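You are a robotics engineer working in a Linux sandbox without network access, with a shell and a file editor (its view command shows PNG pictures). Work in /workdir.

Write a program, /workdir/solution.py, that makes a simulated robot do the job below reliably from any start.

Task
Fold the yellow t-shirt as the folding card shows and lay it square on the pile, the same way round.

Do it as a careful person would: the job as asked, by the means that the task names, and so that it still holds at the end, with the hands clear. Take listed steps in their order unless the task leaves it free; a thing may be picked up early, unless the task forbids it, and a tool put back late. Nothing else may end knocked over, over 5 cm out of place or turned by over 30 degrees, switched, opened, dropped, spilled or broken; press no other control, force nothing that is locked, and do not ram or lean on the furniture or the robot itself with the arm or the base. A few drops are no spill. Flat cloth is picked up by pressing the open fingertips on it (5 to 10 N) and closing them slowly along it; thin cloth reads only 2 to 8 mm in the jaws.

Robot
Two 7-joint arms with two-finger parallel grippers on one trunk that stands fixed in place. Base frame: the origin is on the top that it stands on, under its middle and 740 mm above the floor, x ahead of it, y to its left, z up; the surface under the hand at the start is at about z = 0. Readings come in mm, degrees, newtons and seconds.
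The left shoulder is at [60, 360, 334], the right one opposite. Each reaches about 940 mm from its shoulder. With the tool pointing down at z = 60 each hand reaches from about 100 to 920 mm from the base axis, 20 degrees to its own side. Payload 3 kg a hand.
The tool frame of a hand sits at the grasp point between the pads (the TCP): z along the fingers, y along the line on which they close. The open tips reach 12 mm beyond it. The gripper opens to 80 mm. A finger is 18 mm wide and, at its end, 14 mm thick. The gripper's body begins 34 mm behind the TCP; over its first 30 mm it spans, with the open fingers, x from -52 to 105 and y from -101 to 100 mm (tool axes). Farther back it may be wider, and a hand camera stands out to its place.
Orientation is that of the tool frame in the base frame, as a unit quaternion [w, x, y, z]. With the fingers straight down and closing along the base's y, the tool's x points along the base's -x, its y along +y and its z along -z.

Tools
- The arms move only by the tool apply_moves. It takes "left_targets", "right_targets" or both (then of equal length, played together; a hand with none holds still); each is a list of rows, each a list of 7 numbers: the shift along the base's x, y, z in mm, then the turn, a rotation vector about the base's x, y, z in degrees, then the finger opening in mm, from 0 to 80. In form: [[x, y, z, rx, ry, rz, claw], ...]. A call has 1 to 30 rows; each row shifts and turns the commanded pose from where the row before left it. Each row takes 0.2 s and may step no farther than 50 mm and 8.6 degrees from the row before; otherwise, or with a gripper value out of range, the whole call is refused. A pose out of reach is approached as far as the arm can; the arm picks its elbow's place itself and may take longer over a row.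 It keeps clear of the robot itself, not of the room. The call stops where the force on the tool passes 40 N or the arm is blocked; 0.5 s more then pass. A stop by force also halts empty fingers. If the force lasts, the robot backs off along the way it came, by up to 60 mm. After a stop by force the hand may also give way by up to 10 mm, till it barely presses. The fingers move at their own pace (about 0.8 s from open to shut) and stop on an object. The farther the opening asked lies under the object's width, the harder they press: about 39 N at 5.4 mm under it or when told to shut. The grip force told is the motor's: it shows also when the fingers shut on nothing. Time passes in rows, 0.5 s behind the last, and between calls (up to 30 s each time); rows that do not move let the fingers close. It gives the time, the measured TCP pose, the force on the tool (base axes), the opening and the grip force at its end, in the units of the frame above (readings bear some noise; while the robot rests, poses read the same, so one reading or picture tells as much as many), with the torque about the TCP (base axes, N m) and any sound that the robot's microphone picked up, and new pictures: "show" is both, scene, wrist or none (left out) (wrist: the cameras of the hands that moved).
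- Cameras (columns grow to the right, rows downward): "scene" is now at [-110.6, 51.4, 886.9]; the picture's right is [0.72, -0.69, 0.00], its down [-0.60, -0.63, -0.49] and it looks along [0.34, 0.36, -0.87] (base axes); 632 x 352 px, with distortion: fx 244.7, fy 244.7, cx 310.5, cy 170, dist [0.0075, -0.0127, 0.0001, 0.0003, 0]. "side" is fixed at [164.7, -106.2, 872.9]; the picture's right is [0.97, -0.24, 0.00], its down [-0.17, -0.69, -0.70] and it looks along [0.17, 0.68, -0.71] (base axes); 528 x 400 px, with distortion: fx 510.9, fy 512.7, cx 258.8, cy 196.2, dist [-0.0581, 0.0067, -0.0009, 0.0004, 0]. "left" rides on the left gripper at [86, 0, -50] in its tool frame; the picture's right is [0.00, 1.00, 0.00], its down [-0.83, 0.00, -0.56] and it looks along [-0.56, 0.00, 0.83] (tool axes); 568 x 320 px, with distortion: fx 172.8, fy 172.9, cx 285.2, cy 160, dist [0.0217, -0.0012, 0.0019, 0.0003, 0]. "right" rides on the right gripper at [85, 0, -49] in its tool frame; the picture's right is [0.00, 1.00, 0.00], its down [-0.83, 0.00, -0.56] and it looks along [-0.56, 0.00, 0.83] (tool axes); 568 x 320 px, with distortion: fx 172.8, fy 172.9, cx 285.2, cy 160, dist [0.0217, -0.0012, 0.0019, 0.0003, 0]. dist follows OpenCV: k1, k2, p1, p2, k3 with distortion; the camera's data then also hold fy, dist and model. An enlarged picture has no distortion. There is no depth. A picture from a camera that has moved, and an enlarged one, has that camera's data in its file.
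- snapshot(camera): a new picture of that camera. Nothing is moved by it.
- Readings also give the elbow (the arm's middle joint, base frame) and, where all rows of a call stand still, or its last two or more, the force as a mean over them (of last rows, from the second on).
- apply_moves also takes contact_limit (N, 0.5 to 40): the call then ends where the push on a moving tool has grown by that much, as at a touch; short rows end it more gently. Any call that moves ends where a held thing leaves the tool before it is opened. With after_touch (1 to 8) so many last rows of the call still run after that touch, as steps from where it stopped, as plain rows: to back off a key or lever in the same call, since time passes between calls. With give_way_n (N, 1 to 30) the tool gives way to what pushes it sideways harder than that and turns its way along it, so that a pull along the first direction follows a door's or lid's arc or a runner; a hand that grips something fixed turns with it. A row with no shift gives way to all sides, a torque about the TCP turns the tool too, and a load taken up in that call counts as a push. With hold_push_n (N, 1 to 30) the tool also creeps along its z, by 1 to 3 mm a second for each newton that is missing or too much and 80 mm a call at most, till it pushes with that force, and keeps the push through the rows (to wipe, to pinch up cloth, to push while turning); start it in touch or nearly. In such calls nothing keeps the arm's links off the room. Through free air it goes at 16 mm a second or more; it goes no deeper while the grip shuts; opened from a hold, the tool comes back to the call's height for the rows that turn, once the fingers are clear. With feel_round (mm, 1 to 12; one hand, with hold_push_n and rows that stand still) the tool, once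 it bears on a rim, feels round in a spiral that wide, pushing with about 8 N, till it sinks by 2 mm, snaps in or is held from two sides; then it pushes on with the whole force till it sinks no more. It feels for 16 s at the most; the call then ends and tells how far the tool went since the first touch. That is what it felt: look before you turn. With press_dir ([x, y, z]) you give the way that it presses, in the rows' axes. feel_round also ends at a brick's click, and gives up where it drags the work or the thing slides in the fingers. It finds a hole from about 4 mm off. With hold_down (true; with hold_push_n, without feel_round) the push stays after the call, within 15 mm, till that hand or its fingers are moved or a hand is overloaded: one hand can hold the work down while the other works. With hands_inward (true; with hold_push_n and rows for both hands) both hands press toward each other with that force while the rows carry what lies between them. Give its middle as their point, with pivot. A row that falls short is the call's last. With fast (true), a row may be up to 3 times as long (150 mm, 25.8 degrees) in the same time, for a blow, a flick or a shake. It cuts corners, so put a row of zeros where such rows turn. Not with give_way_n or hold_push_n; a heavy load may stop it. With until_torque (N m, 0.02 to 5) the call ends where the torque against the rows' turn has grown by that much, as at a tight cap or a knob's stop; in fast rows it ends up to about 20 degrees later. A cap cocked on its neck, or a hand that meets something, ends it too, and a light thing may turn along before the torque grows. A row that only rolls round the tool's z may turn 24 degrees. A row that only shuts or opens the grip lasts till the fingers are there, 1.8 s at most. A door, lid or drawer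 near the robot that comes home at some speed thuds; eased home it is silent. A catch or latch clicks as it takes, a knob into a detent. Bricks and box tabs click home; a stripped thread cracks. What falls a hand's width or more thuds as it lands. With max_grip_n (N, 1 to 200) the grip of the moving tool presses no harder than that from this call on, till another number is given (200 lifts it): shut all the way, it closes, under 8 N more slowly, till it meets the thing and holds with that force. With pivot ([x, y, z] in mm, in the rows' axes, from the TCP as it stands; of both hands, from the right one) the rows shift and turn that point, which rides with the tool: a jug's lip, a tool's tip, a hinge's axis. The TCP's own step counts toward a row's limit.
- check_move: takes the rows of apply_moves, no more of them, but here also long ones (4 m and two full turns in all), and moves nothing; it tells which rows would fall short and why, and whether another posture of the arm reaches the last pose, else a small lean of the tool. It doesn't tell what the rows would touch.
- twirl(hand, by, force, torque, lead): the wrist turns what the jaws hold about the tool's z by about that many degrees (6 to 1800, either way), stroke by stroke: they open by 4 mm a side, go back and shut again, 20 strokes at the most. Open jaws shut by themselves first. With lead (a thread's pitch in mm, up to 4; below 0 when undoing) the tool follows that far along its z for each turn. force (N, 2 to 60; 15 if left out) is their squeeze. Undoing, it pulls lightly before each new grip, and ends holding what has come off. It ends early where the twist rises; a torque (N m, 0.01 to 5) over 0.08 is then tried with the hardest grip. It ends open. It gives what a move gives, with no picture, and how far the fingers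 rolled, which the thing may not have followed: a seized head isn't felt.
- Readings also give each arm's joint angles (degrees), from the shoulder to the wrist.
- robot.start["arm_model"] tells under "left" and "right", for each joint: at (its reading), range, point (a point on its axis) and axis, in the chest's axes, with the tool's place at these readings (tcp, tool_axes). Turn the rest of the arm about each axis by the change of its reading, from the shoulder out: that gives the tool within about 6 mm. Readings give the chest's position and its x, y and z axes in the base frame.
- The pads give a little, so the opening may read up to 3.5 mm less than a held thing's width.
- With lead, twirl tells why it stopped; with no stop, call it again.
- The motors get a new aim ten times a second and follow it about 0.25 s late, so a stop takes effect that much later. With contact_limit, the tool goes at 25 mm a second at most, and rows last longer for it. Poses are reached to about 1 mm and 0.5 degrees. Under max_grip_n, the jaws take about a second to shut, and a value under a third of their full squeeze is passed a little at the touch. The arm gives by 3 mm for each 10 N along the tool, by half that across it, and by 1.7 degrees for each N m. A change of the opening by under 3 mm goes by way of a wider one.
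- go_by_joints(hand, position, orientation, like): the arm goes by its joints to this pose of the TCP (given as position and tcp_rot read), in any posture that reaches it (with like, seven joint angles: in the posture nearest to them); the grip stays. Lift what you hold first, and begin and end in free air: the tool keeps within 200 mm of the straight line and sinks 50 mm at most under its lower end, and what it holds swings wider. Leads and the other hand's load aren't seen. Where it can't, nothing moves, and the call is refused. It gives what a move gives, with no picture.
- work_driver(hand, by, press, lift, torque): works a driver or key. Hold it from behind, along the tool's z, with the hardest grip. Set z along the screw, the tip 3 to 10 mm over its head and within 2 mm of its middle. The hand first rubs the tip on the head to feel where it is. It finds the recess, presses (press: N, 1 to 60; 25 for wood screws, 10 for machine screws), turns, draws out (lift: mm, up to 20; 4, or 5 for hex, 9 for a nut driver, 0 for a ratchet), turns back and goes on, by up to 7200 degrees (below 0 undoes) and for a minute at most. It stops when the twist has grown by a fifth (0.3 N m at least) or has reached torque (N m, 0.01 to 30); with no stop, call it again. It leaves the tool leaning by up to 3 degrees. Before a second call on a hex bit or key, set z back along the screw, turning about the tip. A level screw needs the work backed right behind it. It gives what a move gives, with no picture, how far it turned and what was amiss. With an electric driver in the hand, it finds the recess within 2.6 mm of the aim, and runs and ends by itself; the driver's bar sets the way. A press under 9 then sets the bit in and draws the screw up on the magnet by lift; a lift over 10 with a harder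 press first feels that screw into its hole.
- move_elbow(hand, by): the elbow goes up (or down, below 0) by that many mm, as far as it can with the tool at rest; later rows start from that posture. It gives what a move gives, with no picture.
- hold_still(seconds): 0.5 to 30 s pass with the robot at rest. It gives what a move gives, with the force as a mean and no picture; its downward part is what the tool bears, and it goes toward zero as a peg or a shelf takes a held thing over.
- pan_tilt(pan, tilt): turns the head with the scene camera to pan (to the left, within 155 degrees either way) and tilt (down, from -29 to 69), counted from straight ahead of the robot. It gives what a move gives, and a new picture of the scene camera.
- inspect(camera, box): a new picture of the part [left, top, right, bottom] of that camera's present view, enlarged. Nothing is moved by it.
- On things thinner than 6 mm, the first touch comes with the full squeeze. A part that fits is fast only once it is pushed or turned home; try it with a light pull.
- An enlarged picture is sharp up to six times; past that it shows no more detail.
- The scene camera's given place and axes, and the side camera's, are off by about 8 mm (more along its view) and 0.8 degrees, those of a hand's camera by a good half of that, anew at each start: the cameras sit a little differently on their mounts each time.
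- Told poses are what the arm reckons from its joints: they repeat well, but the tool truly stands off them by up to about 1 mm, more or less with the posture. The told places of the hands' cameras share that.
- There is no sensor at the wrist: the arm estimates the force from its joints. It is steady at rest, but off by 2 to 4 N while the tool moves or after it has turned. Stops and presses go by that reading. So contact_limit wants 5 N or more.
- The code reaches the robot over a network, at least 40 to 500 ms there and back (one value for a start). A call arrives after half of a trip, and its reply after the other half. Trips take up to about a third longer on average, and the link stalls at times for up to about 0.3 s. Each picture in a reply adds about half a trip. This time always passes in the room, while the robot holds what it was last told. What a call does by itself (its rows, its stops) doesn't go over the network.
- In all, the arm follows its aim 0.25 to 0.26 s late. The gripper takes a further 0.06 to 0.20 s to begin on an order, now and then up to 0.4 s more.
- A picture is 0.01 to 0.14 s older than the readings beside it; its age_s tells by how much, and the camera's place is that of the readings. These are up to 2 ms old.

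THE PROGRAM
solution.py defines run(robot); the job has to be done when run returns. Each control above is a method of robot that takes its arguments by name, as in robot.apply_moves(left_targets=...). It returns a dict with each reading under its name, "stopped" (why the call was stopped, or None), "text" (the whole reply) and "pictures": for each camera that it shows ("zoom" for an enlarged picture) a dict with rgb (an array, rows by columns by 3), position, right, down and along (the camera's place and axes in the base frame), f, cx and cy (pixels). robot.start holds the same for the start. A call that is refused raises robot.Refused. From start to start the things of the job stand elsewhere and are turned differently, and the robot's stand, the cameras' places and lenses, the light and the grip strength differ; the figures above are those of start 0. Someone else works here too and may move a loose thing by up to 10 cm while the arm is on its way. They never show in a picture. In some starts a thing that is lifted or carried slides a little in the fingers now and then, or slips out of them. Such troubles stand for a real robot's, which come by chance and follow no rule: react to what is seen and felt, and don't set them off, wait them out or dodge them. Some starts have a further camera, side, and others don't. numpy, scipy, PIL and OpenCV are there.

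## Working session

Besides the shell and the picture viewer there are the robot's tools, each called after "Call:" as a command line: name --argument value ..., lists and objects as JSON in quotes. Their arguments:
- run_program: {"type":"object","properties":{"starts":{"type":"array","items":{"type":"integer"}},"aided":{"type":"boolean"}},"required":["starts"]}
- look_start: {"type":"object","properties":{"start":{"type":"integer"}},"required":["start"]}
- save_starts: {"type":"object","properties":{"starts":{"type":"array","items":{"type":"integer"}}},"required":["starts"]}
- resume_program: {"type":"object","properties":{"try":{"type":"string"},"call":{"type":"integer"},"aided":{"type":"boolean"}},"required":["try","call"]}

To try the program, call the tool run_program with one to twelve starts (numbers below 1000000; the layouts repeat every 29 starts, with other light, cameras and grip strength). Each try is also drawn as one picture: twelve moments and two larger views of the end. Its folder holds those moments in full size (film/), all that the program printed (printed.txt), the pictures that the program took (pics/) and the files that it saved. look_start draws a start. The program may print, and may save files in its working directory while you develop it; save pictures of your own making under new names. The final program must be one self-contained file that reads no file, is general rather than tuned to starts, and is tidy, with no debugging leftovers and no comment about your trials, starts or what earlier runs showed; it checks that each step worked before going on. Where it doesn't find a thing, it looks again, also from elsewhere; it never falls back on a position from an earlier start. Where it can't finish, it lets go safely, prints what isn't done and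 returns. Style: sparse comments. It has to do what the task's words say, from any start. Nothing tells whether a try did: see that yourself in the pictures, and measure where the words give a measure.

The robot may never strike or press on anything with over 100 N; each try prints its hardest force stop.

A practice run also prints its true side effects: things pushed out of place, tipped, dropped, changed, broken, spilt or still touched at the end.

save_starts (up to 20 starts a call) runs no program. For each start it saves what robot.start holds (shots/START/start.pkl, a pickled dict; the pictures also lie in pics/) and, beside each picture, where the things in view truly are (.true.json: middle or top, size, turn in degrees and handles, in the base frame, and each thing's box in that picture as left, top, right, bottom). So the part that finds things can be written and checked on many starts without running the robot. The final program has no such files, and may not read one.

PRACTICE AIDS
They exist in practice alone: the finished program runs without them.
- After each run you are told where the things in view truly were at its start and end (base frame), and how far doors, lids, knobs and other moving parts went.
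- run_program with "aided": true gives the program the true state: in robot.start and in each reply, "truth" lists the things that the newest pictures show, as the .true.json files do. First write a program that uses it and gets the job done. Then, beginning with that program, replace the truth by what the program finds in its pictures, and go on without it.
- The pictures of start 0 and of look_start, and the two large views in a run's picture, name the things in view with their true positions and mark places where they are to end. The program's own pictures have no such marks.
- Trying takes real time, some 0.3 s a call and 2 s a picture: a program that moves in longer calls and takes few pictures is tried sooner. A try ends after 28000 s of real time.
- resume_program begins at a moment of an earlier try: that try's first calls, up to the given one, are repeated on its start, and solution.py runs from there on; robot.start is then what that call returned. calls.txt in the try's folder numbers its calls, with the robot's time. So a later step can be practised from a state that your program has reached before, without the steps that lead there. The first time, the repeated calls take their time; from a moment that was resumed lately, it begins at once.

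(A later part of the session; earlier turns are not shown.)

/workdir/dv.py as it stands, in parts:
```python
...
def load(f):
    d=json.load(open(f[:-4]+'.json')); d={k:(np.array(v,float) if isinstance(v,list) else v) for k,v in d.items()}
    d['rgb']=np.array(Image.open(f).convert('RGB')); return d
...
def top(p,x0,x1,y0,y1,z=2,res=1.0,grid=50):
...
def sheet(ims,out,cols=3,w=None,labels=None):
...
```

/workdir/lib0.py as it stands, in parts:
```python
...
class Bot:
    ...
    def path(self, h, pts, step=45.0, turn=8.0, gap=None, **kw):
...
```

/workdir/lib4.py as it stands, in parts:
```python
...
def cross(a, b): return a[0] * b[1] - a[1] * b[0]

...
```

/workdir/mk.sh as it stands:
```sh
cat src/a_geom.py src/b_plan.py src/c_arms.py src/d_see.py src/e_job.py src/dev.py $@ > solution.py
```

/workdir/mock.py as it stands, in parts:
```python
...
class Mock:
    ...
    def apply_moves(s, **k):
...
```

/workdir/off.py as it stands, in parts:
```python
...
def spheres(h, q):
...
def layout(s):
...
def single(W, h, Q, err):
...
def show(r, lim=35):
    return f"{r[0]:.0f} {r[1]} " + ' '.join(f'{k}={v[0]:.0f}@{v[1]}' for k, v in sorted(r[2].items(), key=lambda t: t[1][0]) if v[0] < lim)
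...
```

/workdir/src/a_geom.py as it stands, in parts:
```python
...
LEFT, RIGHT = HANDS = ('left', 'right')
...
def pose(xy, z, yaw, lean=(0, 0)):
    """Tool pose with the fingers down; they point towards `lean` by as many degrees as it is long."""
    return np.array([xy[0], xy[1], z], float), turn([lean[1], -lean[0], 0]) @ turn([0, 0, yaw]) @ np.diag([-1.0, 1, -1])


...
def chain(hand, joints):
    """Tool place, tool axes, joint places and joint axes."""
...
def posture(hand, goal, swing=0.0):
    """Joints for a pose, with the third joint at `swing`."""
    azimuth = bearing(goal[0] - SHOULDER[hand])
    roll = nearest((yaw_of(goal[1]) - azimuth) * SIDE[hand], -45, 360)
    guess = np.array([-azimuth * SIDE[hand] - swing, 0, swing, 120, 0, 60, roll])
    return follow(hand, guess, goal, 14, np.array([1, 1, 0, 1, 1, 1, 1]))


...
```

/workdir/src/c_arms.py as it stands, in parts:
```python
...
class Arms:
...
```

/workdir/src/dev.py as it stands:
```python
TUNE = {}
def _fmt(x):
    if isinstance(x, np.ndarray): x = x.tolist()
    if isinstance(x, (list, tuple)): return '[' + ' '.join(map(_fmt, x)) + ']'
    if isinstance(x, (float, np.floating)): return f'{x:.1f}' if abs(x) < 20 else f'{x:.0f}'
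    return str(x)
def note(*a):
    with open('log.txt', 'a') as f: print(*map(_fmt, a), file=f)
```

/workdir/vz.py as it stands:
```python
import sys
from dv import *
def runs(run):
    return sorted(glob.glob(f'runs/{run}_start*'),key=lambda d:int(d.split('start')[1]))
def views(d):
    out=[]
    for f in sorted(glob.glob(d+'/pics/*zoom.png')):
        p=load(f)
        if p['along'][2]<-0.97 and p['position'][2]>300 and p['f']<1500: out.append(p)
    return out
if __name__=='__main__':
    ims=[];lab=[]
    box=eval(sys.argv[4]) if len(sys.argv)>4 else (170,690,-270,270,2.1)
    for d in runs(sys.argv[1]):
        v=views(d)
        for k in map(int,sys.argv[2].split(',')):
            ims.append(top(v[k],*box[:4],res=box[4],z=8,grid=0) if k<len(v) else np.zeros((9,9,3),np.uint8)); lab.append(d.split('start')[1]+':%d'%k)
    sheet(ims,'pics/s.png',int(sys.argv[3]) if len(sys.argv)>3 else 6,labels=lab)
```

```bash
cd /workdir && cat > ve.py <<'EOF'
import sys
from vz import *
# usage: ve.py RUN 'k:half,z;...' cols px   (each view centred on the camera's foot)
ims=[];lab=[]
for d in runs(sys.argv[1]):
    if len(sys.argv)>5 and d.split('start')[1] not in sys.argv[5].split(','): continue
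    v=views(d)
    for spec in sys.argv[2].split(';'):
        k,r=spec.split(':'); k=int(k); hf,z=map(float,r.split(','))
        if -len(v)<=k<len(v):
            p=v[k]; R=p['rgb'].astype(float); r_,g,b=np.moveaxis(R,-1,0); m=(r_>1.7*b+10)&(g>.55*r_)&(g>1.45*b)&(r_>40)
            i,j=np.nonzero(m)
            if len(i)>500:
                ray=p['along']+p['right']*(j.mean()-p['cx'])/p['f']+p['down']*(i.mean()-p['cy'])/p['f']; c=p['position']+ray*(z-p['position'][2])/ray[2]
            else: c=p['position']
            ims.append(top(p,c[0]-hf,c[0]+hf,c[1]-hf,c[1]+hf,res=2*hf/int(sys.argv[4]),z=z,grid=0))
        else: ims.append(np.zeros((9,9,3),np.uint8))
        lab.append(d.split('start')[1]+':%d'%k)
sheet(ims,'pics/s.png',int(sys.argv[3]),labels=lab)
EOF
python ve.py 027 '-1:170,50' 4 340
```

```text
(no output)
```

View /workdir/pics/s.png

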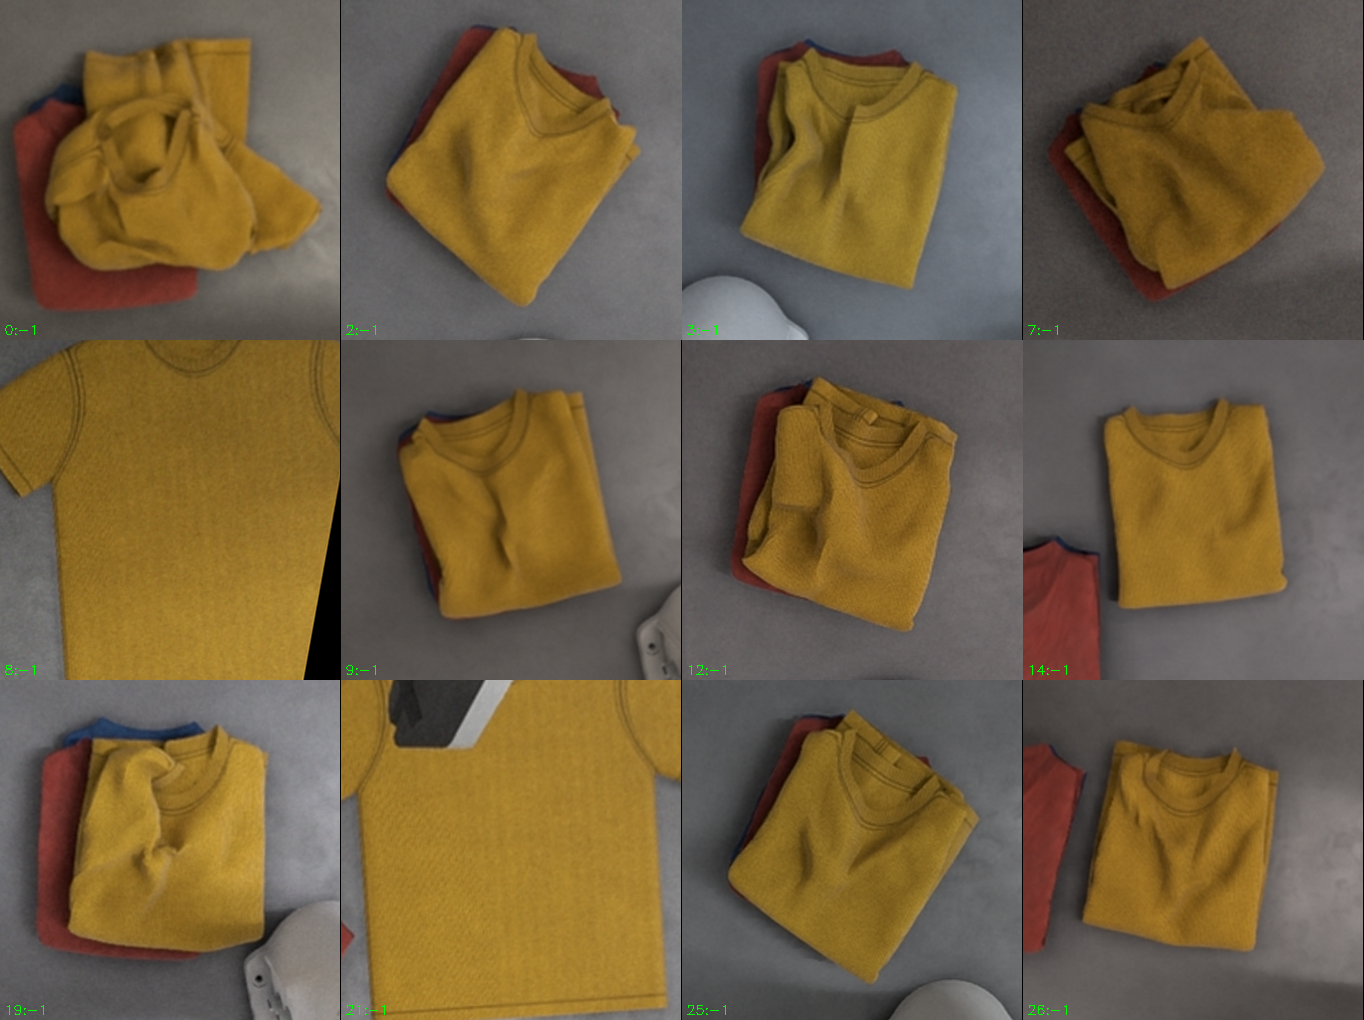

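```bash
cd /workdir && python ve.py 027 '2:250,4;3:250,10;4:170,18;-2:170,18' 8 190 0,2,3,7,9,12,19,25
```

```text
(no output)
```

View /workdir/pics/s.png

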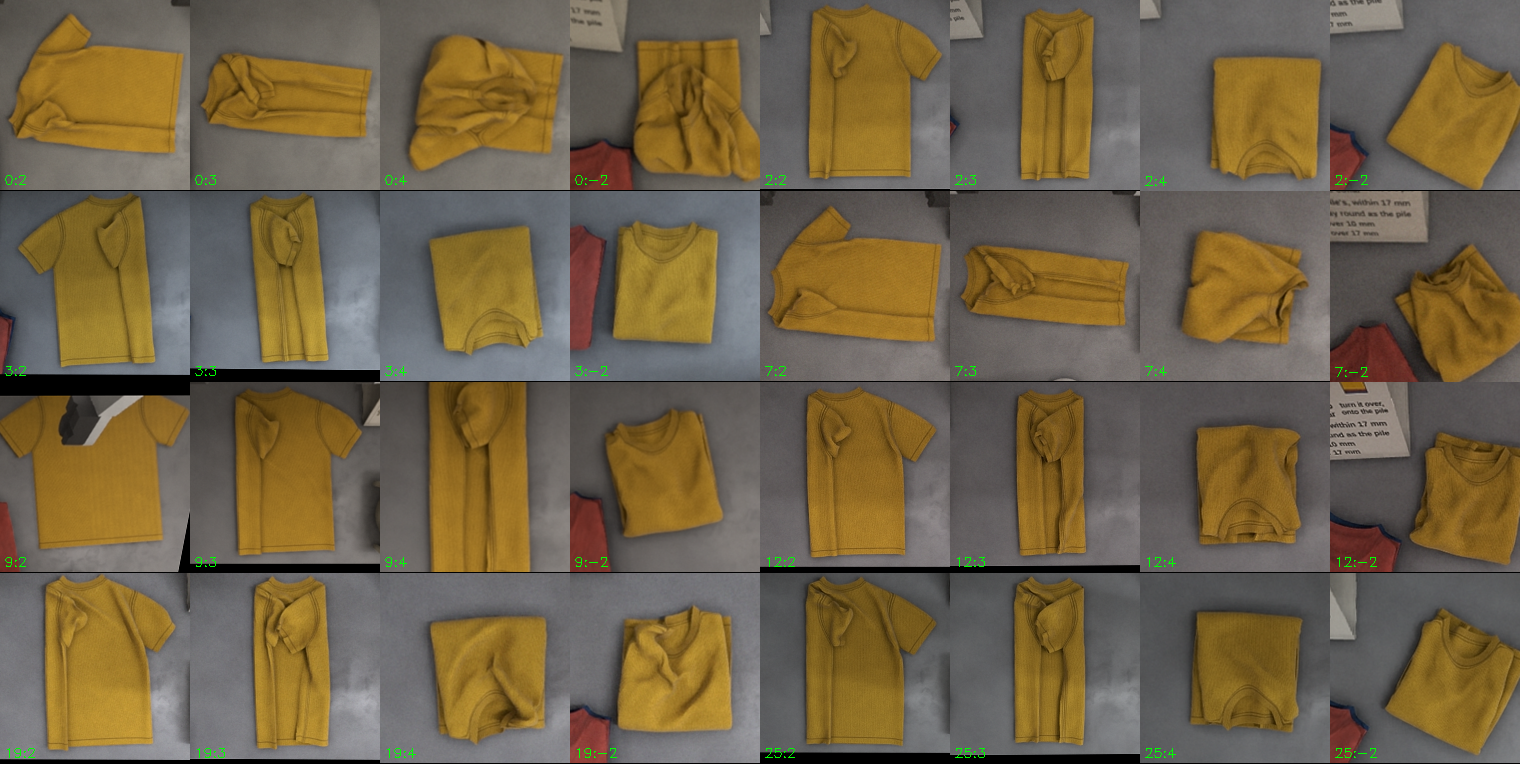

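```bash
cd /workdir && ls shots/12/pics runs/027_start12 runs/027_start12/film; python -c "
import json,glob
for f in glob.glob('shots/12/pics/*scene*.true.json'):
    d=json.load(open(f))
    L=d if isinstance(d,list) else d.get('things',d)
    for t in L:
        if 'shirt' in str(t): print(t)
"; cat off.py; cat runs/027_start12/calls.txt | cut -c1-110 | head -70
```

```text
runs/027_start12:
calls.txt
film
film.png
log.txt
pics
printed.txt
solution.py

runs/027_start12/film:
00_0s.png
01_13s.png
02_25s.png
03_40s.png
04_52s.png
05_64s.png
06_70s.png
07_83s.png
08_96s.png
09_108s.png
10_122s.png
11_138s.png

shots/12/pics:
000_left.json
000_left.png
000_left.true.json
000_right.json
000_right.png
000_right.true.json
000_scene.json
000_scene.png
000_scene.true.json
000_side.json
000_side.png
000_side.true.json
{'name': 'yellow t-shirt', 'centre': [436.0, 0.0, 2.0], 'corners': [[193.0, 150.0, 2.0], [217.0, -182.0, 2.0], [568.0, -243.0, 3.0], [533.0, 260.0, 3.0]], 'top_z': 8.0, 'own_corners': [[193.0, 150.0, 2.0], [217.0, -182.0, 2.0], [568.0, -243.0, 3.0], [533.0, 260.0, 3.0]], 'lies_open': 1.0, 'neck': [639.0, 15.0, 2.0], 'box': [281, 111, 493, 303]}
{'name': 'folded red t-shirt', 'centre': [342.0, 416.0, 31.0], 'size': [189.0, 229.0, 21.0], 'yaw': -102.0, 'tilt': 0, 'foot_top_z': [21.0, 42.0], 'box': [191, 297, 268, 353]}
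{'name': 'folded blue t-shirt', 'centre': [351.0, 415.0, 10.0], 'size': [189.0, 229.0, 21.0], 'yaw': -105.0, 'tilt': 0, 'foot_top_z': [-2.0, 22.0], 'box': [191, 300, 236, 352]}
import sys, json, glob
exec(open('src/a_geom.py').read())
np.set_printoptions(precision=0, suppress=True, linewidth=200)
def spheres(h, q):
    p, R, P, A = chain(h, q); L = []
    seg = lambda a, b, r, n: [L.append([*(a + (b - a) * t), r]) for t in np.linspace(0, 1, n)]
    seg(P[0], P[2] - unit(P[2] - P[0]) * 80, 68, 4); seg(P[3], P[3], 72, 1)
    k = P[4] - A[4] * np.sign(A[4] @ (P[4] - P[3])) * 270
    seg(k, P[4], 62, 5); z = R[:, 2]
    seg(P[6] - 120 * z, P[6] - 30 * z, 52, 3)
    seg(p - 64 * z - 72 * R[:, 1], p - 64 * z + 72 * R[:, 1], 30, 5); seg(p - 62 * z + 78 * R[:, 0], p - 62 * z + 30 * R[:, 0], 27, 2)
    return np.array(L)
BASES = {h: np.array([[*SHOULDER[h][:2], z, r] for z, r in ((0, 85), (50, 80), (100, 76), (150, 72), (200, 70), (250, 80), (300, 90))]) for h in HANDS}
POLE = np.array([[-45, 0, 0, 160], [-45, 0, 100, 130], [-45, 0, 200, 90]] + [[-100, 0, z, 45] for z in range(250, 900, 50)])
def dist(A, B): return (np.linalg.norm(A[:, None, :3] - B[None, :, :3], axis=2) - A[:, None, 3] - B[None, :, 3]).min()
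def tent(Sp, c, yaw, L, W, Hh):
    f = Frame(c, yaw); u, v = f.local(Sp[:, :2]); n = unit(np.array([Hh, W / 2]))
    a = np.abs(u) - L / 2; b = np.maximum((np.abs(v) - W / 2) * n[0] + Sp[:, 2] * n[1], Sp[:, 2] - Hh)
    return (np.where((a > 0) & (b > 0), np.hypot(a, b), np.maximum(a, b)) - Sp[:, 3]).min()
def cuboid(Sp, c, yaw, L, W, Hh):
    u, v = Frame(c, yaw).local(Sp[:, :2]); d = np.stack([np.abs(u) - L / 2, np.abs(v) - W / 2, Sp[:, 2] - Hh], 1)
    return (np.linalg.norm(np.maximum(d, 0), axis=1) + np.minimum(d.max(1), 0) - Sp[:, 3]).min()
def layout(s):
    th = {}
    for f in glob.glob(f'shots/{s}/pics/*.true.json'):
        for t in json.load(open(f))['things']: th[t['name']] = t
    k = np.array(th['yellow t-shirt']['own_corners'])[:, :2]; fan = np.array(th['exhaust fan']['centre'][:2]); o = fan + [-350, 410]
    W = dict(o=o, shirt=Frame((k[0] + k[1]) / 2, bearing(k[0] - k[1]) - 90))
    c = th.get('folding card'); W['card'] = (c['centre'][:2], c['yaw']) if c else (o + [650, 420], -90)
    p = th.get('folded red t-shirt'); W['pile'] = Frame(p['centre'][:2], p['yaw'] + 90) if p else Frame(*{0: ((272, 780), 0), 7: ((262, 836), 0), 5: ((328, 364), 0), 24: ((315, 370), 0), 17: ((275, 230), 0), 26: ((275, 245), 0)}[s])
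    return W
def room(W, Sp):
    o = W['o']
    return dict(fan=cuboid(Sp, o + [350, -410], 0, 210, 210, 85), leaf=tent(Sp, o + [689, -500], 90, 420, 193, 265), card=tent(Sp, *W['card'], 320, 163, 213),
                pile=cuboid(Sp, W['pile'].origin, W['pile'].angle, 229, 189, 42), front=o[0] + 790 - (Sp[:, 0] + Sp[:, 3]).max(), wall=o[1] + 595 - (Sp[:, 1] + Sp[:, 3]).max())
def trace(h, legs, swing, q=None):
    now = legs[0][h]
    if q is None: q = posture(h, now, swing)
    Q = [q]; err = 0
    for r in steps(legs[0], legs[1:], 45, 15)[h]:
        now = now[0] + r[:3], turn(r[3:]) @ now[1]; q = follow(h, q, now); Q.append(q)
        err = max(err, np.linalg.norm(chain(h, q)[0] - now[0]))
    return np.array(Q), err
def single(W, h, Q, err):
    M = {}; o = LEFT if h == RIGHT else RIGHT
    for i, q in enumerate(Q):
        Sp = spheres(h, q); m = room(W, Sp)
        m.update(pole=dist(Sp[2:], POLE) - 18, own=min(dist(Sp[13:], BASES[h]) - 15, dist(Sp[9:13], BASES[h]) + 20), base=dist(Sp, BASES[o]) - 22, joint=12 * min((q - LOWEST).min(), (HIGHEST - q).min()))
        for k, v in m.items():
            if v < M.get(h[0] + k, (1e9,))[0]: M[h[0] + k] = (v, i)
    if err > 6: M[h[0] + 'reach'] = (-err, 0)
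    return M
def judge(W, legs, swings=(0,), other=None):
    T = {h: [] for h in legs[0]}
    for h in T:
        for s in swings:
            Q, err = trace(h, legs, s); M = single(W, h, Q, err)
            T[h].append((s, [spheres(h, q) for q in Q], M))
    best = None
    if len(T) == 1:
        h, = T; return max(((min(v[0] for v in M.values()), s, M) for s, _, M in T[h]), key=lambda t: min(t[0], 40) - abs(t[1]) * .05)
    for sl, Sl, Ml in T[LEFT]:
        for sr, Sr, Mr in T[RIGHT]:
            d = [dist(a, b) for a, b in zip(Sl, Sr)]; M = {**Ml, **Mr, 'arms': (min(d) - 22, int(np.argmin(d)))}
            sc = sum(min(v[0] - 40, 0) ** 2 for v in M.values()) + abs(sl) + abs(sr)
            if best is None or sc < best[0]: best = sc, min(v[0] for v in M.values()), (sl, sr), M
    return best[1:]
def show(r, lim=35):
    return f"{r[0]:.0f} {r[1]} " + ' '.join(f'{k}={v[0]:.0f}@{v[1]}' for k, v in sorted(r[2].items(), key=lambda t: t[1][0]) if v[0] < lim)
def maxlean(legs): return {h[0]: int(max(np.degrees(np.arccos(min(1, -l[h][1][2, 2]))) for l in legs)) for h in legs[0]}
1 1.2 s apply_moves
2 3.2 s go_by_joints
3 5.7 s go_by_joints
4 5.8 s inspect
5 8.7 s go_by_joints
6 8.7 s inspect
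7 13.1 s go_by_joints
8 17.1 s go_by_joints
9 18.9 s apply_moves
10 20.2 s apply_moves
11 21.8 s apply_moves
12 25.3 s apply_moves
13 31.9 s apply_moves
14 33.5 s apply_moves
15 34.6 s apply_moves
16 36.5 s apply_moves
17 39.9 s go_by_joints
18 41.0 s apply_moves
19 43.0 s go_by_joints
20 43.0 s inspect
21 45.7 s go_by_joints
22 49.9 s go_by_joints
23 51.8 s apply_moves
24 53.2 s apply_moves
25 54.8 s apply_moves
26 58.6 s apply_moves
27 60.1 s apply_moves
28 61.3 s apply_moves
29 64.0 s apply_moves
30 67.7 s go_by_joints
31 69.7 s go_by_joints
32 69.8 s inspect
33 73.8 s go_by_joints
34 76.6 s go_by_joints
35 79.1 s apply_moves
36 80.5 s apply_moves
37 82.5 s apply_moves
38 88.3 s apply_moves
39 89.8 s apply_moves
40 91.0 s apply_moves
41 93.0 s apply_moves
42 95.6 s go_by_joints
43 98.5 s go_by_joints
44 98.6 s inspect
45 101.6 s go_by_joints
46 101.7 s inspect
47 106.5 s go_by_joints
48 108.0 s apply_moves
49 109.4 s apply_moves
50 114.3 s apply_moves
51 115.3 s apply_moves
52 116.8 s apply_moves
53 119.0 s go_by_joints
54 119.0 s inspect
55 121.7 s go_by_joints
56 123.3 s apply_moves
57 124.6 s apply_moves
58 126.7 s apply_moves
59 131.8 s apply_moves
60 133.4 s apply_moves
61 134.3 s apply_moves
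62 135.7 s apply_moves
63 137.8 s go_by_joints
64 137.8 s inspect
```

View /workdir/runs/027_start25/film.png

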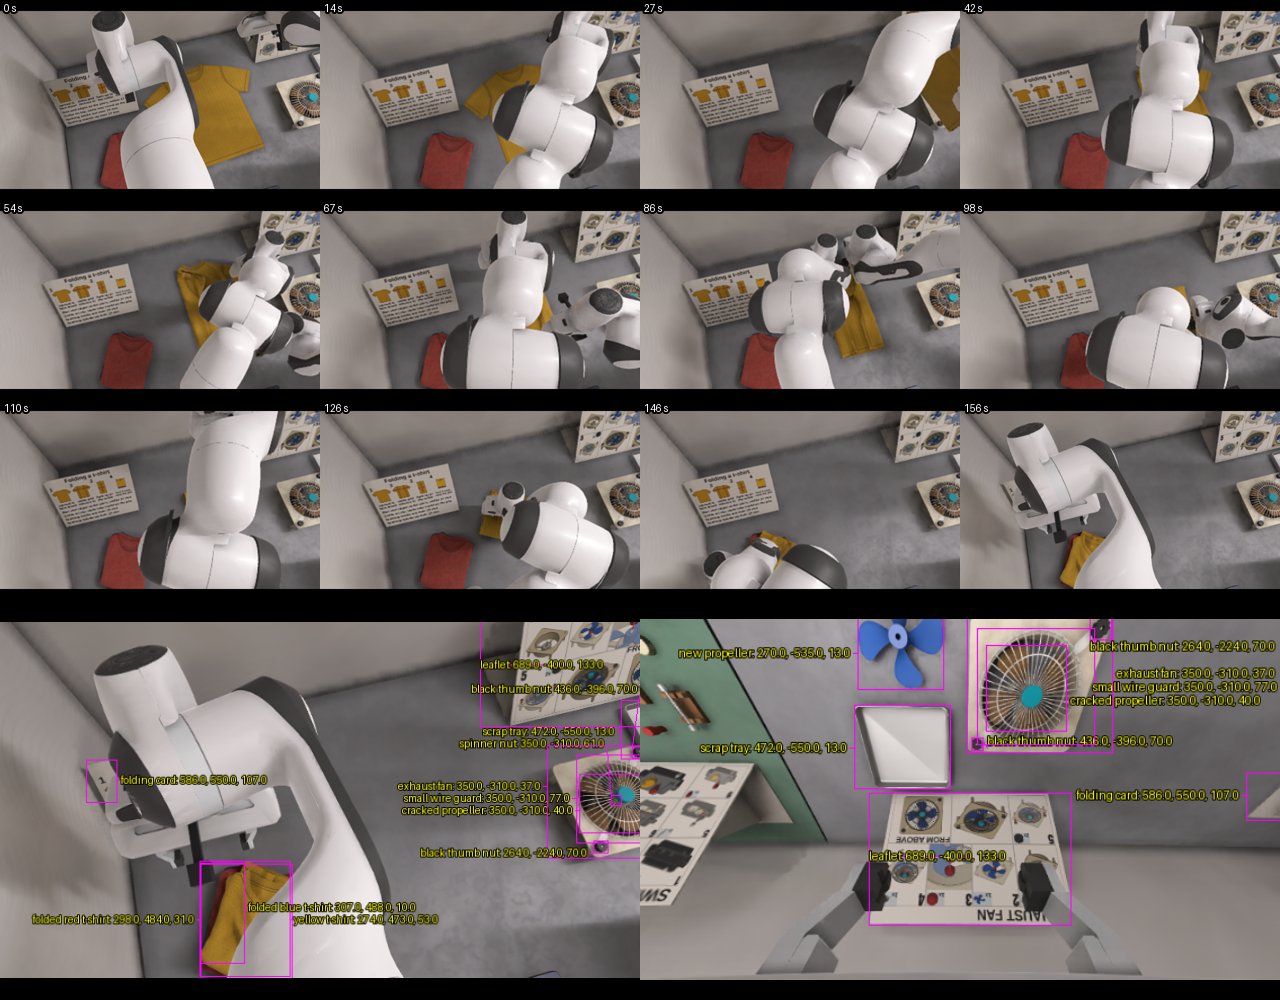

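```bash
cd /workdir && tail -5 runs/027_start8/calls.txt; tail -5 runs/027_start14/calls.txt; python - <<'EOF'
exec(open('off.py').read())
for h,q,s in ((RIGHT,[41,13.9,14.1,166,38,14.1,-167],8),(LEFT,[-47,4.5,31,170,3.2,12.9,3.4],14),(LEFT,[44,-19.4,-30,168,-13.8,43,17.4],26),(RIGHT,[67,64,14.4,50,-16.6,78,-102],21),(LEFT,[18.2,18,-20,126,29,40,28],21)):
    q=np.array(q,float); p,R,P,A=chain(h,q); print(s,h,p,'z',R[:,2]*100,'y',R[:,1]*100,'elbow',P[3],'wrist',P[4], show((0,0,single(layout(s),h,[q],0)),60))
a=spheres(RIGHT,np.array([67,64,14.4,50,-16.6,78,-102.]));b=spheres(LEFT,np.array([18.2,18,-20,126,29,40,28.])); D=(np.linalg.norm(a[:,None,:3]-b[None,:,:3],axis=2)-a[:,None,3]-b[None,:,3]); print(D.min(), np.unravel_index(D.argmin(),D.shape))
EOF
python - <<'EOF'
import sys; sys.path.insert(0,'/workdir')
from dv import *
ims=[np.array(Image.open(f'/workdir/runs/027_start{s}/film.png').convert('RGB'))[615:980] for s in (8,14,26)]
Image.fromarray(np.vstack(ims)).save('/workdir/pics/s.png')
EOF
```

```text
7 15.1 s go_by_joints
8 19.4 s go_by_joints
9 21.8 s apply_moves
10 23.5 s apply_moves
11 25.8 s apply_moves
52 116.0 s apply_moves
53 121.6 s go_by_joints
54 121.7 s inspect
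55 124.1 s go_by_joints
56 125.9 s apply_moves
8 right [ 218. -142.   16.] z [-27.  -3. -96.] y [   7. -100.    1.] elbow [ 163. -244.  622.] wrist [ 194. -161.  239.] 0 0 
14 left [341. 431.  55.] z [-10.  -8. -99.] y [-38.  92.  -4.] elbow [156. 401. 643.] wrist [279. 420. 271.] 0 0 lpile=44@0 ljoint=48@0
26 left [328. 272. 143.] z [-22.   6. -97.] y [18. 98.  2.] elbow [ 62. 416. 656.] wrist [297. 300. 364.] 0 0 lwall=7@0
21 right [277. 362. 107.] z [  1. -19. -98.] y [  3. -98.  19.] elbow [166. -58. 401.] wrist [259. 316. 327.] 0 0 rbase=32@0
21 left [612. 357. 147.] z [  2. -21. -98.] y [-78.  60. -14.] elbow [232. 333. 611.] wrist [528. 365. 355.] 0 0 
67.9479840688625 (np.int64(9), np.int64(1))
```

View /workdir/pics/s.png

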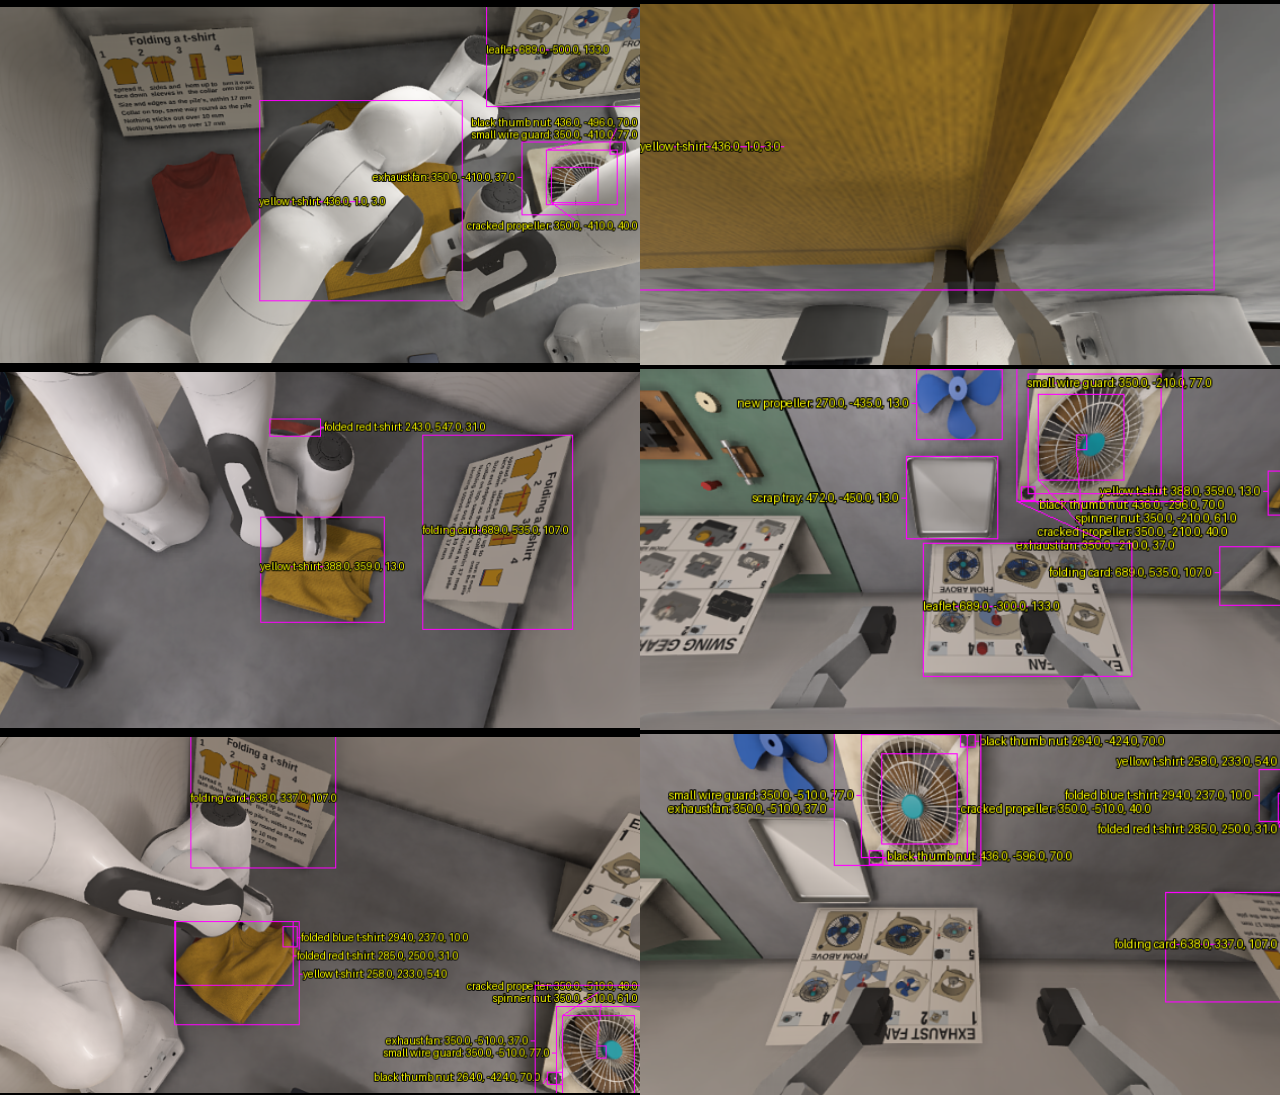

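```bash
cd /workdir && cat > p1.py <<'EOF'
def run(robot):
    note(robot.start['text'][:1500])
    R=Arms(robot)
    outs={h:R.pose(h)[1][:,1][:2]*(-1 if R.pose(h)[1][1,1]>0 else 1) for h in HANDS}
    outs[LEFT]=R.pose(LEFT)[1][:2,1]*np.sign(R.pose(LEFT)[1][0,1])
    r=robot.apply_moves(**{h+'_targets':[[*map(float,-outs[h]*38/6),0,0,0,0,38*l/3] for l in (2,1,0)]+[[0]*7]*2 for h in HANDS},hold_push_n=9)
    note(r['text'][:1500])
    r=robot.hold_still(seconds=1); note(r['text'][:1500])
EOF
sh mk.sh p1.py
```

```text
(no output)
```

Call:
resume_program --try "runs/027_start8" --call 10

```text
start 8: the program ran to its end; ended at 27 s after 2 calls; force stops 1, the hardest at 40 N; side effects: child tee is still touched; picture: runs/028_start8/film.png
truly, at the start (base frame, mm): yellow t-shirt middle [436.0, 0.0, 2.0], its own corners (two of the hem, then the upper outer ends) [[193.0, 150.0, 2.0], [217.0, -182.0, 2.0], [568.0, -243.0, 3.0], [533.0, 260.0, 3.0]], the middle of its top edge [639.0, 15.0, 2.0], 100% lying open; small wire guard middle [350.0, -410.0, 77.0], turned -90.0 degrees; spinner nut middle [350.0, -410.0, 61.0], turned -90.0 degrees; black thumb nut middle [264.0, -324.0, 70.0], turned -90.0 degrees; cracked propeller middle [350.0, -410.0, 40.0], turned -70.0 degrees; exhaust fan middle [350.0, -410.0, 37.0], turned -90.0 degrees; black thumb nut middle [436.0, -496.0, 70.0], turned -90.0 degrees; folded red t-shirt middle [422.0, 392.0, 31.0], turned -78.0 degrees; folded blue t-shirt middle [432.0, 404.0, 10.0], turned -81.0 degrees; folding card middle [684.0, 407.0, 107.0], turned -92.0 degrees; leaflet middle [689.0, -500.0, 133.0], turned -90.0 degrees
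truly, at the end (base frame, mm): yellow t-shirt middle [436.0, 0.0, 3.0], its own corners (two of the hem, then the upper outer ends) [[196.0, 149.0, 2.0], [216.0, -153.0, 2.0], [567.0, -221.0, 3.0], [534.0, 257.0, 2.0]], the middle of its top edge [638.0, 11.0, 2.0], 100% lying open; exhaust fan middle [350.0, -410.0, 37.0], turned -90.0 degrees; cracked propeller middle [350.0, -410.0, 40.0], turned -70.0 degrees; small wire guard middle [350.0, -410.0, 77.0], turned -90.0 degrees; black thumb nut middle [436.0, -496.0, 70.0], turned -90.0 degrees; leaflet middle [689.0, -500.0, 133.0], turned -90.0 degrees
```

```bash
cd /workdir && cat runs/028_start8/log.txt | grep -v "^$" | cut -c1-200 | grep -v "chest\|head\|elbow"
```

```text
clock: 23.5
left_position: [577.2, -169.0, 14.2]
left_tcp_rot: [0.002, -0.449, 0.893, 0.001]
left_contact_force: [-0.6, 2.2, 10.5]
left_mean force: [0.57, 1.65, 7.02]
left_wrist_torque: [-0.11, 0.34, 0.23]
left_finger_gap: 37.8
left_grasp_force: 0.3
left_joint angles: [45.3, 59.7, 0.6, 73.1, -0.8, 47.2, 99.5]
right_position: [222.2, -157.8, 16.3]
right_tcp_rot: [0.004, 0.99, 0.031, -0.138]
right_contact_force: [1.5, 0.9, 4.2]
right_mean force: [1.83, 0.87, 6.1]
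right_wrist_torque: [-0.18, 0.1, 0.22]
right_finger_gap: 37.6
right_grasp_force: 0.1
right_joint angles: [38.5, 13.3, 14.5, 167.4, 40.8, 13.3, -171.4]
left joints allow a turn about the tool's z of: [330.0, -30.0]
right joints allow a turn about the tool's z of: [310.0, -110.0]
clock: 25.2
left_position: [564.5, -160.0, 15.2]
left_tcp_rot: [0.0, -0.45, 0.893, 0.0]
left_contact_force: [1.3, 1.2, 0.0]
left_mean force: [3.1, 0.15, 6.97]
left_wrist_torque: [-0.27, 0.24, 0.12]
left_finger_gap: 3.1
left_grasp_force: 34.7
left_joint angles: [45.4, 56.5, 0.6, 79.2, -0.7, 44.3, 99.7]
right_position: [221.4, -140.7, 16.2]
right_tcp_rot: [0.005, 0.99, 0.03, -0.137]
right_contact_force: [2.5, 1.4, 8.3]
right_mean force: [-1.84, -13.45, 62.98]
right_wrist_torque: [-0.13, 0.08, 0.2]
right_finger_gap: 3.1
right_grasp_force: 45.5
right_joint angles: [40.3, 14.1, 14.6, 165.7, 39.5, 13.7, -168.1]
left joints allow a turn about the tool's z of: [330.0, -40.0]
right joints allow a turn about the tool's z of: [300.0, -120.0]
stops so far: 1, the hardest at 40 N
stopped in row 5 (right hand): the force on the tool passed its limit at 40 N (the readings are from after the stop); the commanded pose is now the measured one
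clock: 27.1
left_position: [564.5, -159.9, 15.1]
left_tcp_rot: [0.0, -0.45, 0.893, 0.0]
left_contact_force: [2.4, 1.4, 0.9]
left_mean force: [2.32, 1.67, 0.8]
left_wrist_torque: [-0.31, 0.36, 0.11]
left_finger_gap: 3.1
left_grasp_force: 34.8
left_joint angles: [45.4, 56.6, 0.6, 79.2, -0.7, 44.2, 99.7]
right_position: [221.5, -140.6, 16.4]
right_tcp_rot: [0.005, 0.99, 0.03, -0.137]
right_contact_force: [1.6, 1.3, 4.6]
right_mean force: [1.69, 1.29, 4.6]
right_wrist_torque: [-0.14, 0.22, 0.18]
right_finger_gap: 3.1
right_grasp_force: 44.9
right_joint angles: [40.2, 14.0, 14.6, 165.7, 39.5, 13.7, -168.1]
stops so far: 1, the hardest at 40 N
```

```bash
cd /workdir && python - <<'EOF'
exec(open('off.py').read())
for j4 in (160,164,166,168,170,172,174):
    p,R,P,A=chain(RIGHT,np.array([0,0,0,j4,0,30,0.])); print(j4, round(np.linalg.norm(P[4]-P[0])),end='; ')
print()
W=layout(12)
for xy in ([234,-167],[244,-167]):
  for lean in (0,5,10):
    for sw in (-45,-30,-15,0,15,30,45):
        g=pose(xy,15,184,(-lean,0)); q=posture(RIGHT,g,sw); p,R,P,A=chain(RIGHT,q)
        J=np.vstack([np.cross(A,p-P).T/300,A.T])
        print(xy,lean,sw,q,'err',round(np.linalg.norm(p-g[0])),'elbow',P[3],'sv %.2f'%np.linalg.svd(J)[1][-1],show((0,0,single(W,RIGHT,[q],0)),30))
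q=np.array([40.3, 14.1, 14.6, 165.7, 39.5, 13.7, -168.1]);p,R,P,A=chain(RIGHT,q);print(np.linalg.svd(np.vstack([np.cross(A,p-P).T/300,A.T]))[1]*100)
EOF
python -c "
import pickle; s=pickle.load(open('/workdir/shots/12/start.pkl','rb')); print([j['range'] for j in s['arm_model']['right']['joints']] if 'joints' in s['arm_model']['right'] else s['arm_model']['right'])"
```

```text
160 292; 164 269; 166 258; 168 247; 170 235; 172 224; 174 213; 
[234, -167] 0 -45 [ 79.  26. -45. 165. -77. -19. -71.] err 0 elbow [ 154. -183.  592.] sv 0.07 0 0 
[234, -167] 0 -30 [ 66.  19. -30. 171. -50. -13. -98.] err 0 elbow [ 168. -219.  608.] sv 0.12 0 0 
[234, -167] 0 -15 [  57.   17.  -15.  175.  -22.  -12. -120.] err 0 elbow [ 169. -231.  614.] sv 0.18 0 0 rjoint=-6@0
[234, -167] 0 0 [  48.   16.    0.  175.   -0.  -11. -136.] err 0 elbow [ 172. -236.  615.] sv 0.21 0 0 rjoint=-16@0
[234, -167] 0 15 [  39.   17.   15.  175.   22.  -12. -152.] err 0 elbow [ 177. -238.  614.] sv 0.18 0 0 rjoint=-6@0
[234, -167] 0 30 [  30.   19.   30.  171.   50.  -13. -174.] err 0 elbow [ 189. -238.  608.] sv 0.12 0 0 
[234, -167] 0 45 [  17.   26.   45.  165.   77.  -19. -201.] err 0 elbow [ 227. -249.  592.] sv 0.07 0 0 
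[234, -167] 5 -45 [ 77.  31. -45. 157. -99. -25. -49.] err 0 elbow [ 165. -164.  573.] sv 0.12 0 0 
[234, -167] 5 -30 [  61.   27.  -30.  154. -114.  -17.  -37.] err 0 elbow [ 195. -200.  585.] sv 0.10 0 0 
[234, -167] 5 -15 [ 44.  19. -15. 167. -69.  -8. -86.] err 5 elbow [ 205. -250.  605.] sv 0.05 0 0 
[234, -167] 5 0 [  33.   16.    0.  171.  -40.   -4. -111.] err 0 elbow [ 200. -269.  615.] sv 0.10 0 0 
[234, -167] 5 15 [  30.   15.   15.  174.    4.   -5. -143.] err 0 elbow [ 187. -261.  618.] sv 0.18 0 0 rjoint=2@0
[234, -167] 5 30 [  27.   18.   30.  170.   52.   -6. -180.] err 2 elbow [ 187. -248.  613.] sv 0.10 0 0 
[234, -167] 5 45 [  14.   28.   45.  159.   99.  -16. -227.] err 7 elbow [ 241. -254.  584.] sv 0.06 0 0 rjoint=-218@0
[234, -167] 10 -45 [ 109.   23.  -45.  164.   81.   25. -199.] err 0 elbow [  58. -176.  604.] sv 0.21 0 0 
[234, -167] 10 -30 [  92.   18.  -30.  165.   75.   18. -197.] err 0 elbow [  96. -195.  613.] sv 0.17 0 0 
[234, -167] 10 -15 [  75.   15.  -15.  165.   70.   13. -193.] err 0 elbow [ 122. -210.  617.] sv 0.14 0 0 
[234, -167] 10 0 [  58.   14.    0.  166.   63.   10. -189.] err 0 elbow [ 143. -225.  619.] sv 0.13 0 0 
[234, -167] 10 15 [  40.   14.   15.  168.   51.    6. -180.] err 0 elbow [ 165. -243.  620.] sv 0.12 0 0 
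[234, -167] 10 30 [  18.   15.   30.  172.   25.    2. -162.] err 4 elbow [ 189. -275.  622.] sv 0.16 0 0 rjoint=27@0
[234, -167] 10 45 [  10.   14.   45.  172.   46.    2. -176.] err 25 elbow [ 184. -280.  625.] sv 0.14 0 0 rjoint=23@0
[244, -167] 0 -45 [ 77.  27. -45. 163. -82. -19. -67.] err 0 elbow [ 159. -182.  589.] sv 0.06 0 0 
[244, -167] 0 -30 [ 63.  20. -30. 169. -58. -12. -92.] err 0 elbow [ 176. -223.  607.] sv 0.09 0 0 
[244, -167] 0 -15 [  55.   17.  -15.  173.  -24.  -11. -120.] err 0 elbow [ 174. -235.  613.] sv 0.17 0 0 rjoint=8@0
[244, -167] 0 0 [  46.   16.    0.  174.    0.  -10. -138.] err 0 elbow [ 175. -239.  615.] sv 0.20 0 0 rjoint=-4@0
[244, -167] 0 15 [  38.   17.   15.  173.   24.  -11. -156.] err 0 elbow [ 180. -240.  613.] sv 0.17 0 0 rjoint=8@0
[244, -167] 0 30 [  30.   20.   30.  169.   58.  -12. -183.] err 0 elbow [ 191. -238.  607.] sv 0.09 0 0 
[244, -167] 0 45 [  15.   27.   45.  163.   82.  -19. -209.] err 0 elbow [ 233. -252.  589.] sv 0.06 0 0 rjoint=3@0
[244, -167] 5 -45 [ 111.   25.  -45.  163.   88.   22. -204.] err 0 elbow [  47. -167.  597.] sv 0.20 0 0 
[244, -167] 5 -30 [  61.   27.  -30.  152. -117.  -18.  -34.] err 0 elbow [ 199. -198.  581.] sv 0.12 0 0 
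[244, -167] 5 -15 [ 41.  20. -15. 165. -77.  -6. -81.] err 12 elbow [ 211. -257.  605.] sv 0.04 0 0 rfan=25@0
[244, -167] 5 0 [  31.   17.    0.  170.  -46.   -3. -107.] err 1 elbow [ 206. -273.  613.] sv 0.09 0 0 
[244, -167] 5 15 [  30.   15.   15.  173.    6.   -4. -146.] err 0 elbow [ 189. -262.  618.] sv 0.18 0 0 rjoint=15@0
[244, -167] 5 30 [  24.   18.   30.  171.   44.   -6. -174.] err 6 elbow [ 193. -254.  613.] sv 0.13 0 0 
[244, -167] 5 45 [   8.   21.   45.  174.   36.  -12. -169.] err 26 elbow [ 220. -280.  607.] sv 0.21 0 0 rjoint=5@0
[244, -167] 10 -45 [ 107.   23.  -45.  163.   79.   25. -200.] err 0 elbow [  64. -174.  602.] sv 0.21 0 0 
[244, -167] 10 -30 [  90.   18.  -30.  164.   73.   18. -196.] err 0 elbow [ 102. -195.  612.] sv 0.17 0 0 
[244, -167] 10 -15 [  73.   16.  -15.  165.   67.   14. -192.] err 0 elbow [ 128. -211.  617.] sv 0.15 0 0 
[244, -167] 10 0 [  56.   15.    0.  166.   59.   10. -187.] err 0 elbow [ 149. -228.  619.] sv 0.13 0 0 
[244, -167] 10 15 [  37.   15.   15.  168.   45.    6. -177.] err 0 elbow [ 171. -248.  620.] sv 0.13 0 0 
[244, -167] 10 30 [  14.   14.   30.  171.   16.    4. -156.] err 6 elbow [ 193. -285.  623.] sv 0.17 0 0 
[244, -167] 10 45 [   7.   14.   45.  172.   40.    3. -173.] err 27 elbow [ 183. -287.  628.] sv 0.14 0 0 rjoint=21@0
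[294. 233. 102.  62.  54.  19.]
{'at': [9.58, 8.72, 6.13, 114.19, -1.13, 57.14, 16.21], 'range': [[-164.0, 164.0], [-99.0, 99.0], [-164.0, 164.0], [6.0, 174.0], [-164.0, 164.0], [-33.0, 179.0], [-209.0, 119.0]], 'point': [[60.0, -360.0, 0.0], [60.0, -360.0, 0.0], [107.2, -352.0, 312.4], [185.7, -329.8, 300.0], [538.8, -228.6, 160.9], [538.8, -228.6, 160.9], [623.3, -204.1, 53.9]], 'axis': [[0.0, 0.0, 1.0], [-0.1664, 0.9861, 0.0], [0.1494, 0.0252, 0.9885], [-0.2696, 0.9628, 0.0162], [0.8065, 0.2349, -0.5425], [-0.2799, 0.96, -0.0003], [0.0001, -0.0003, -1.0]], 'slides': [False, False, False, False, False, False, False], 'tcp': [623.3, -204.1, -46.1], 'tool_axes': [[-1.0, -0.0007, -0.0001], [-0.0007, 1.0, -0.0003], [0.0001, -0.0003, -1.0]]}
```

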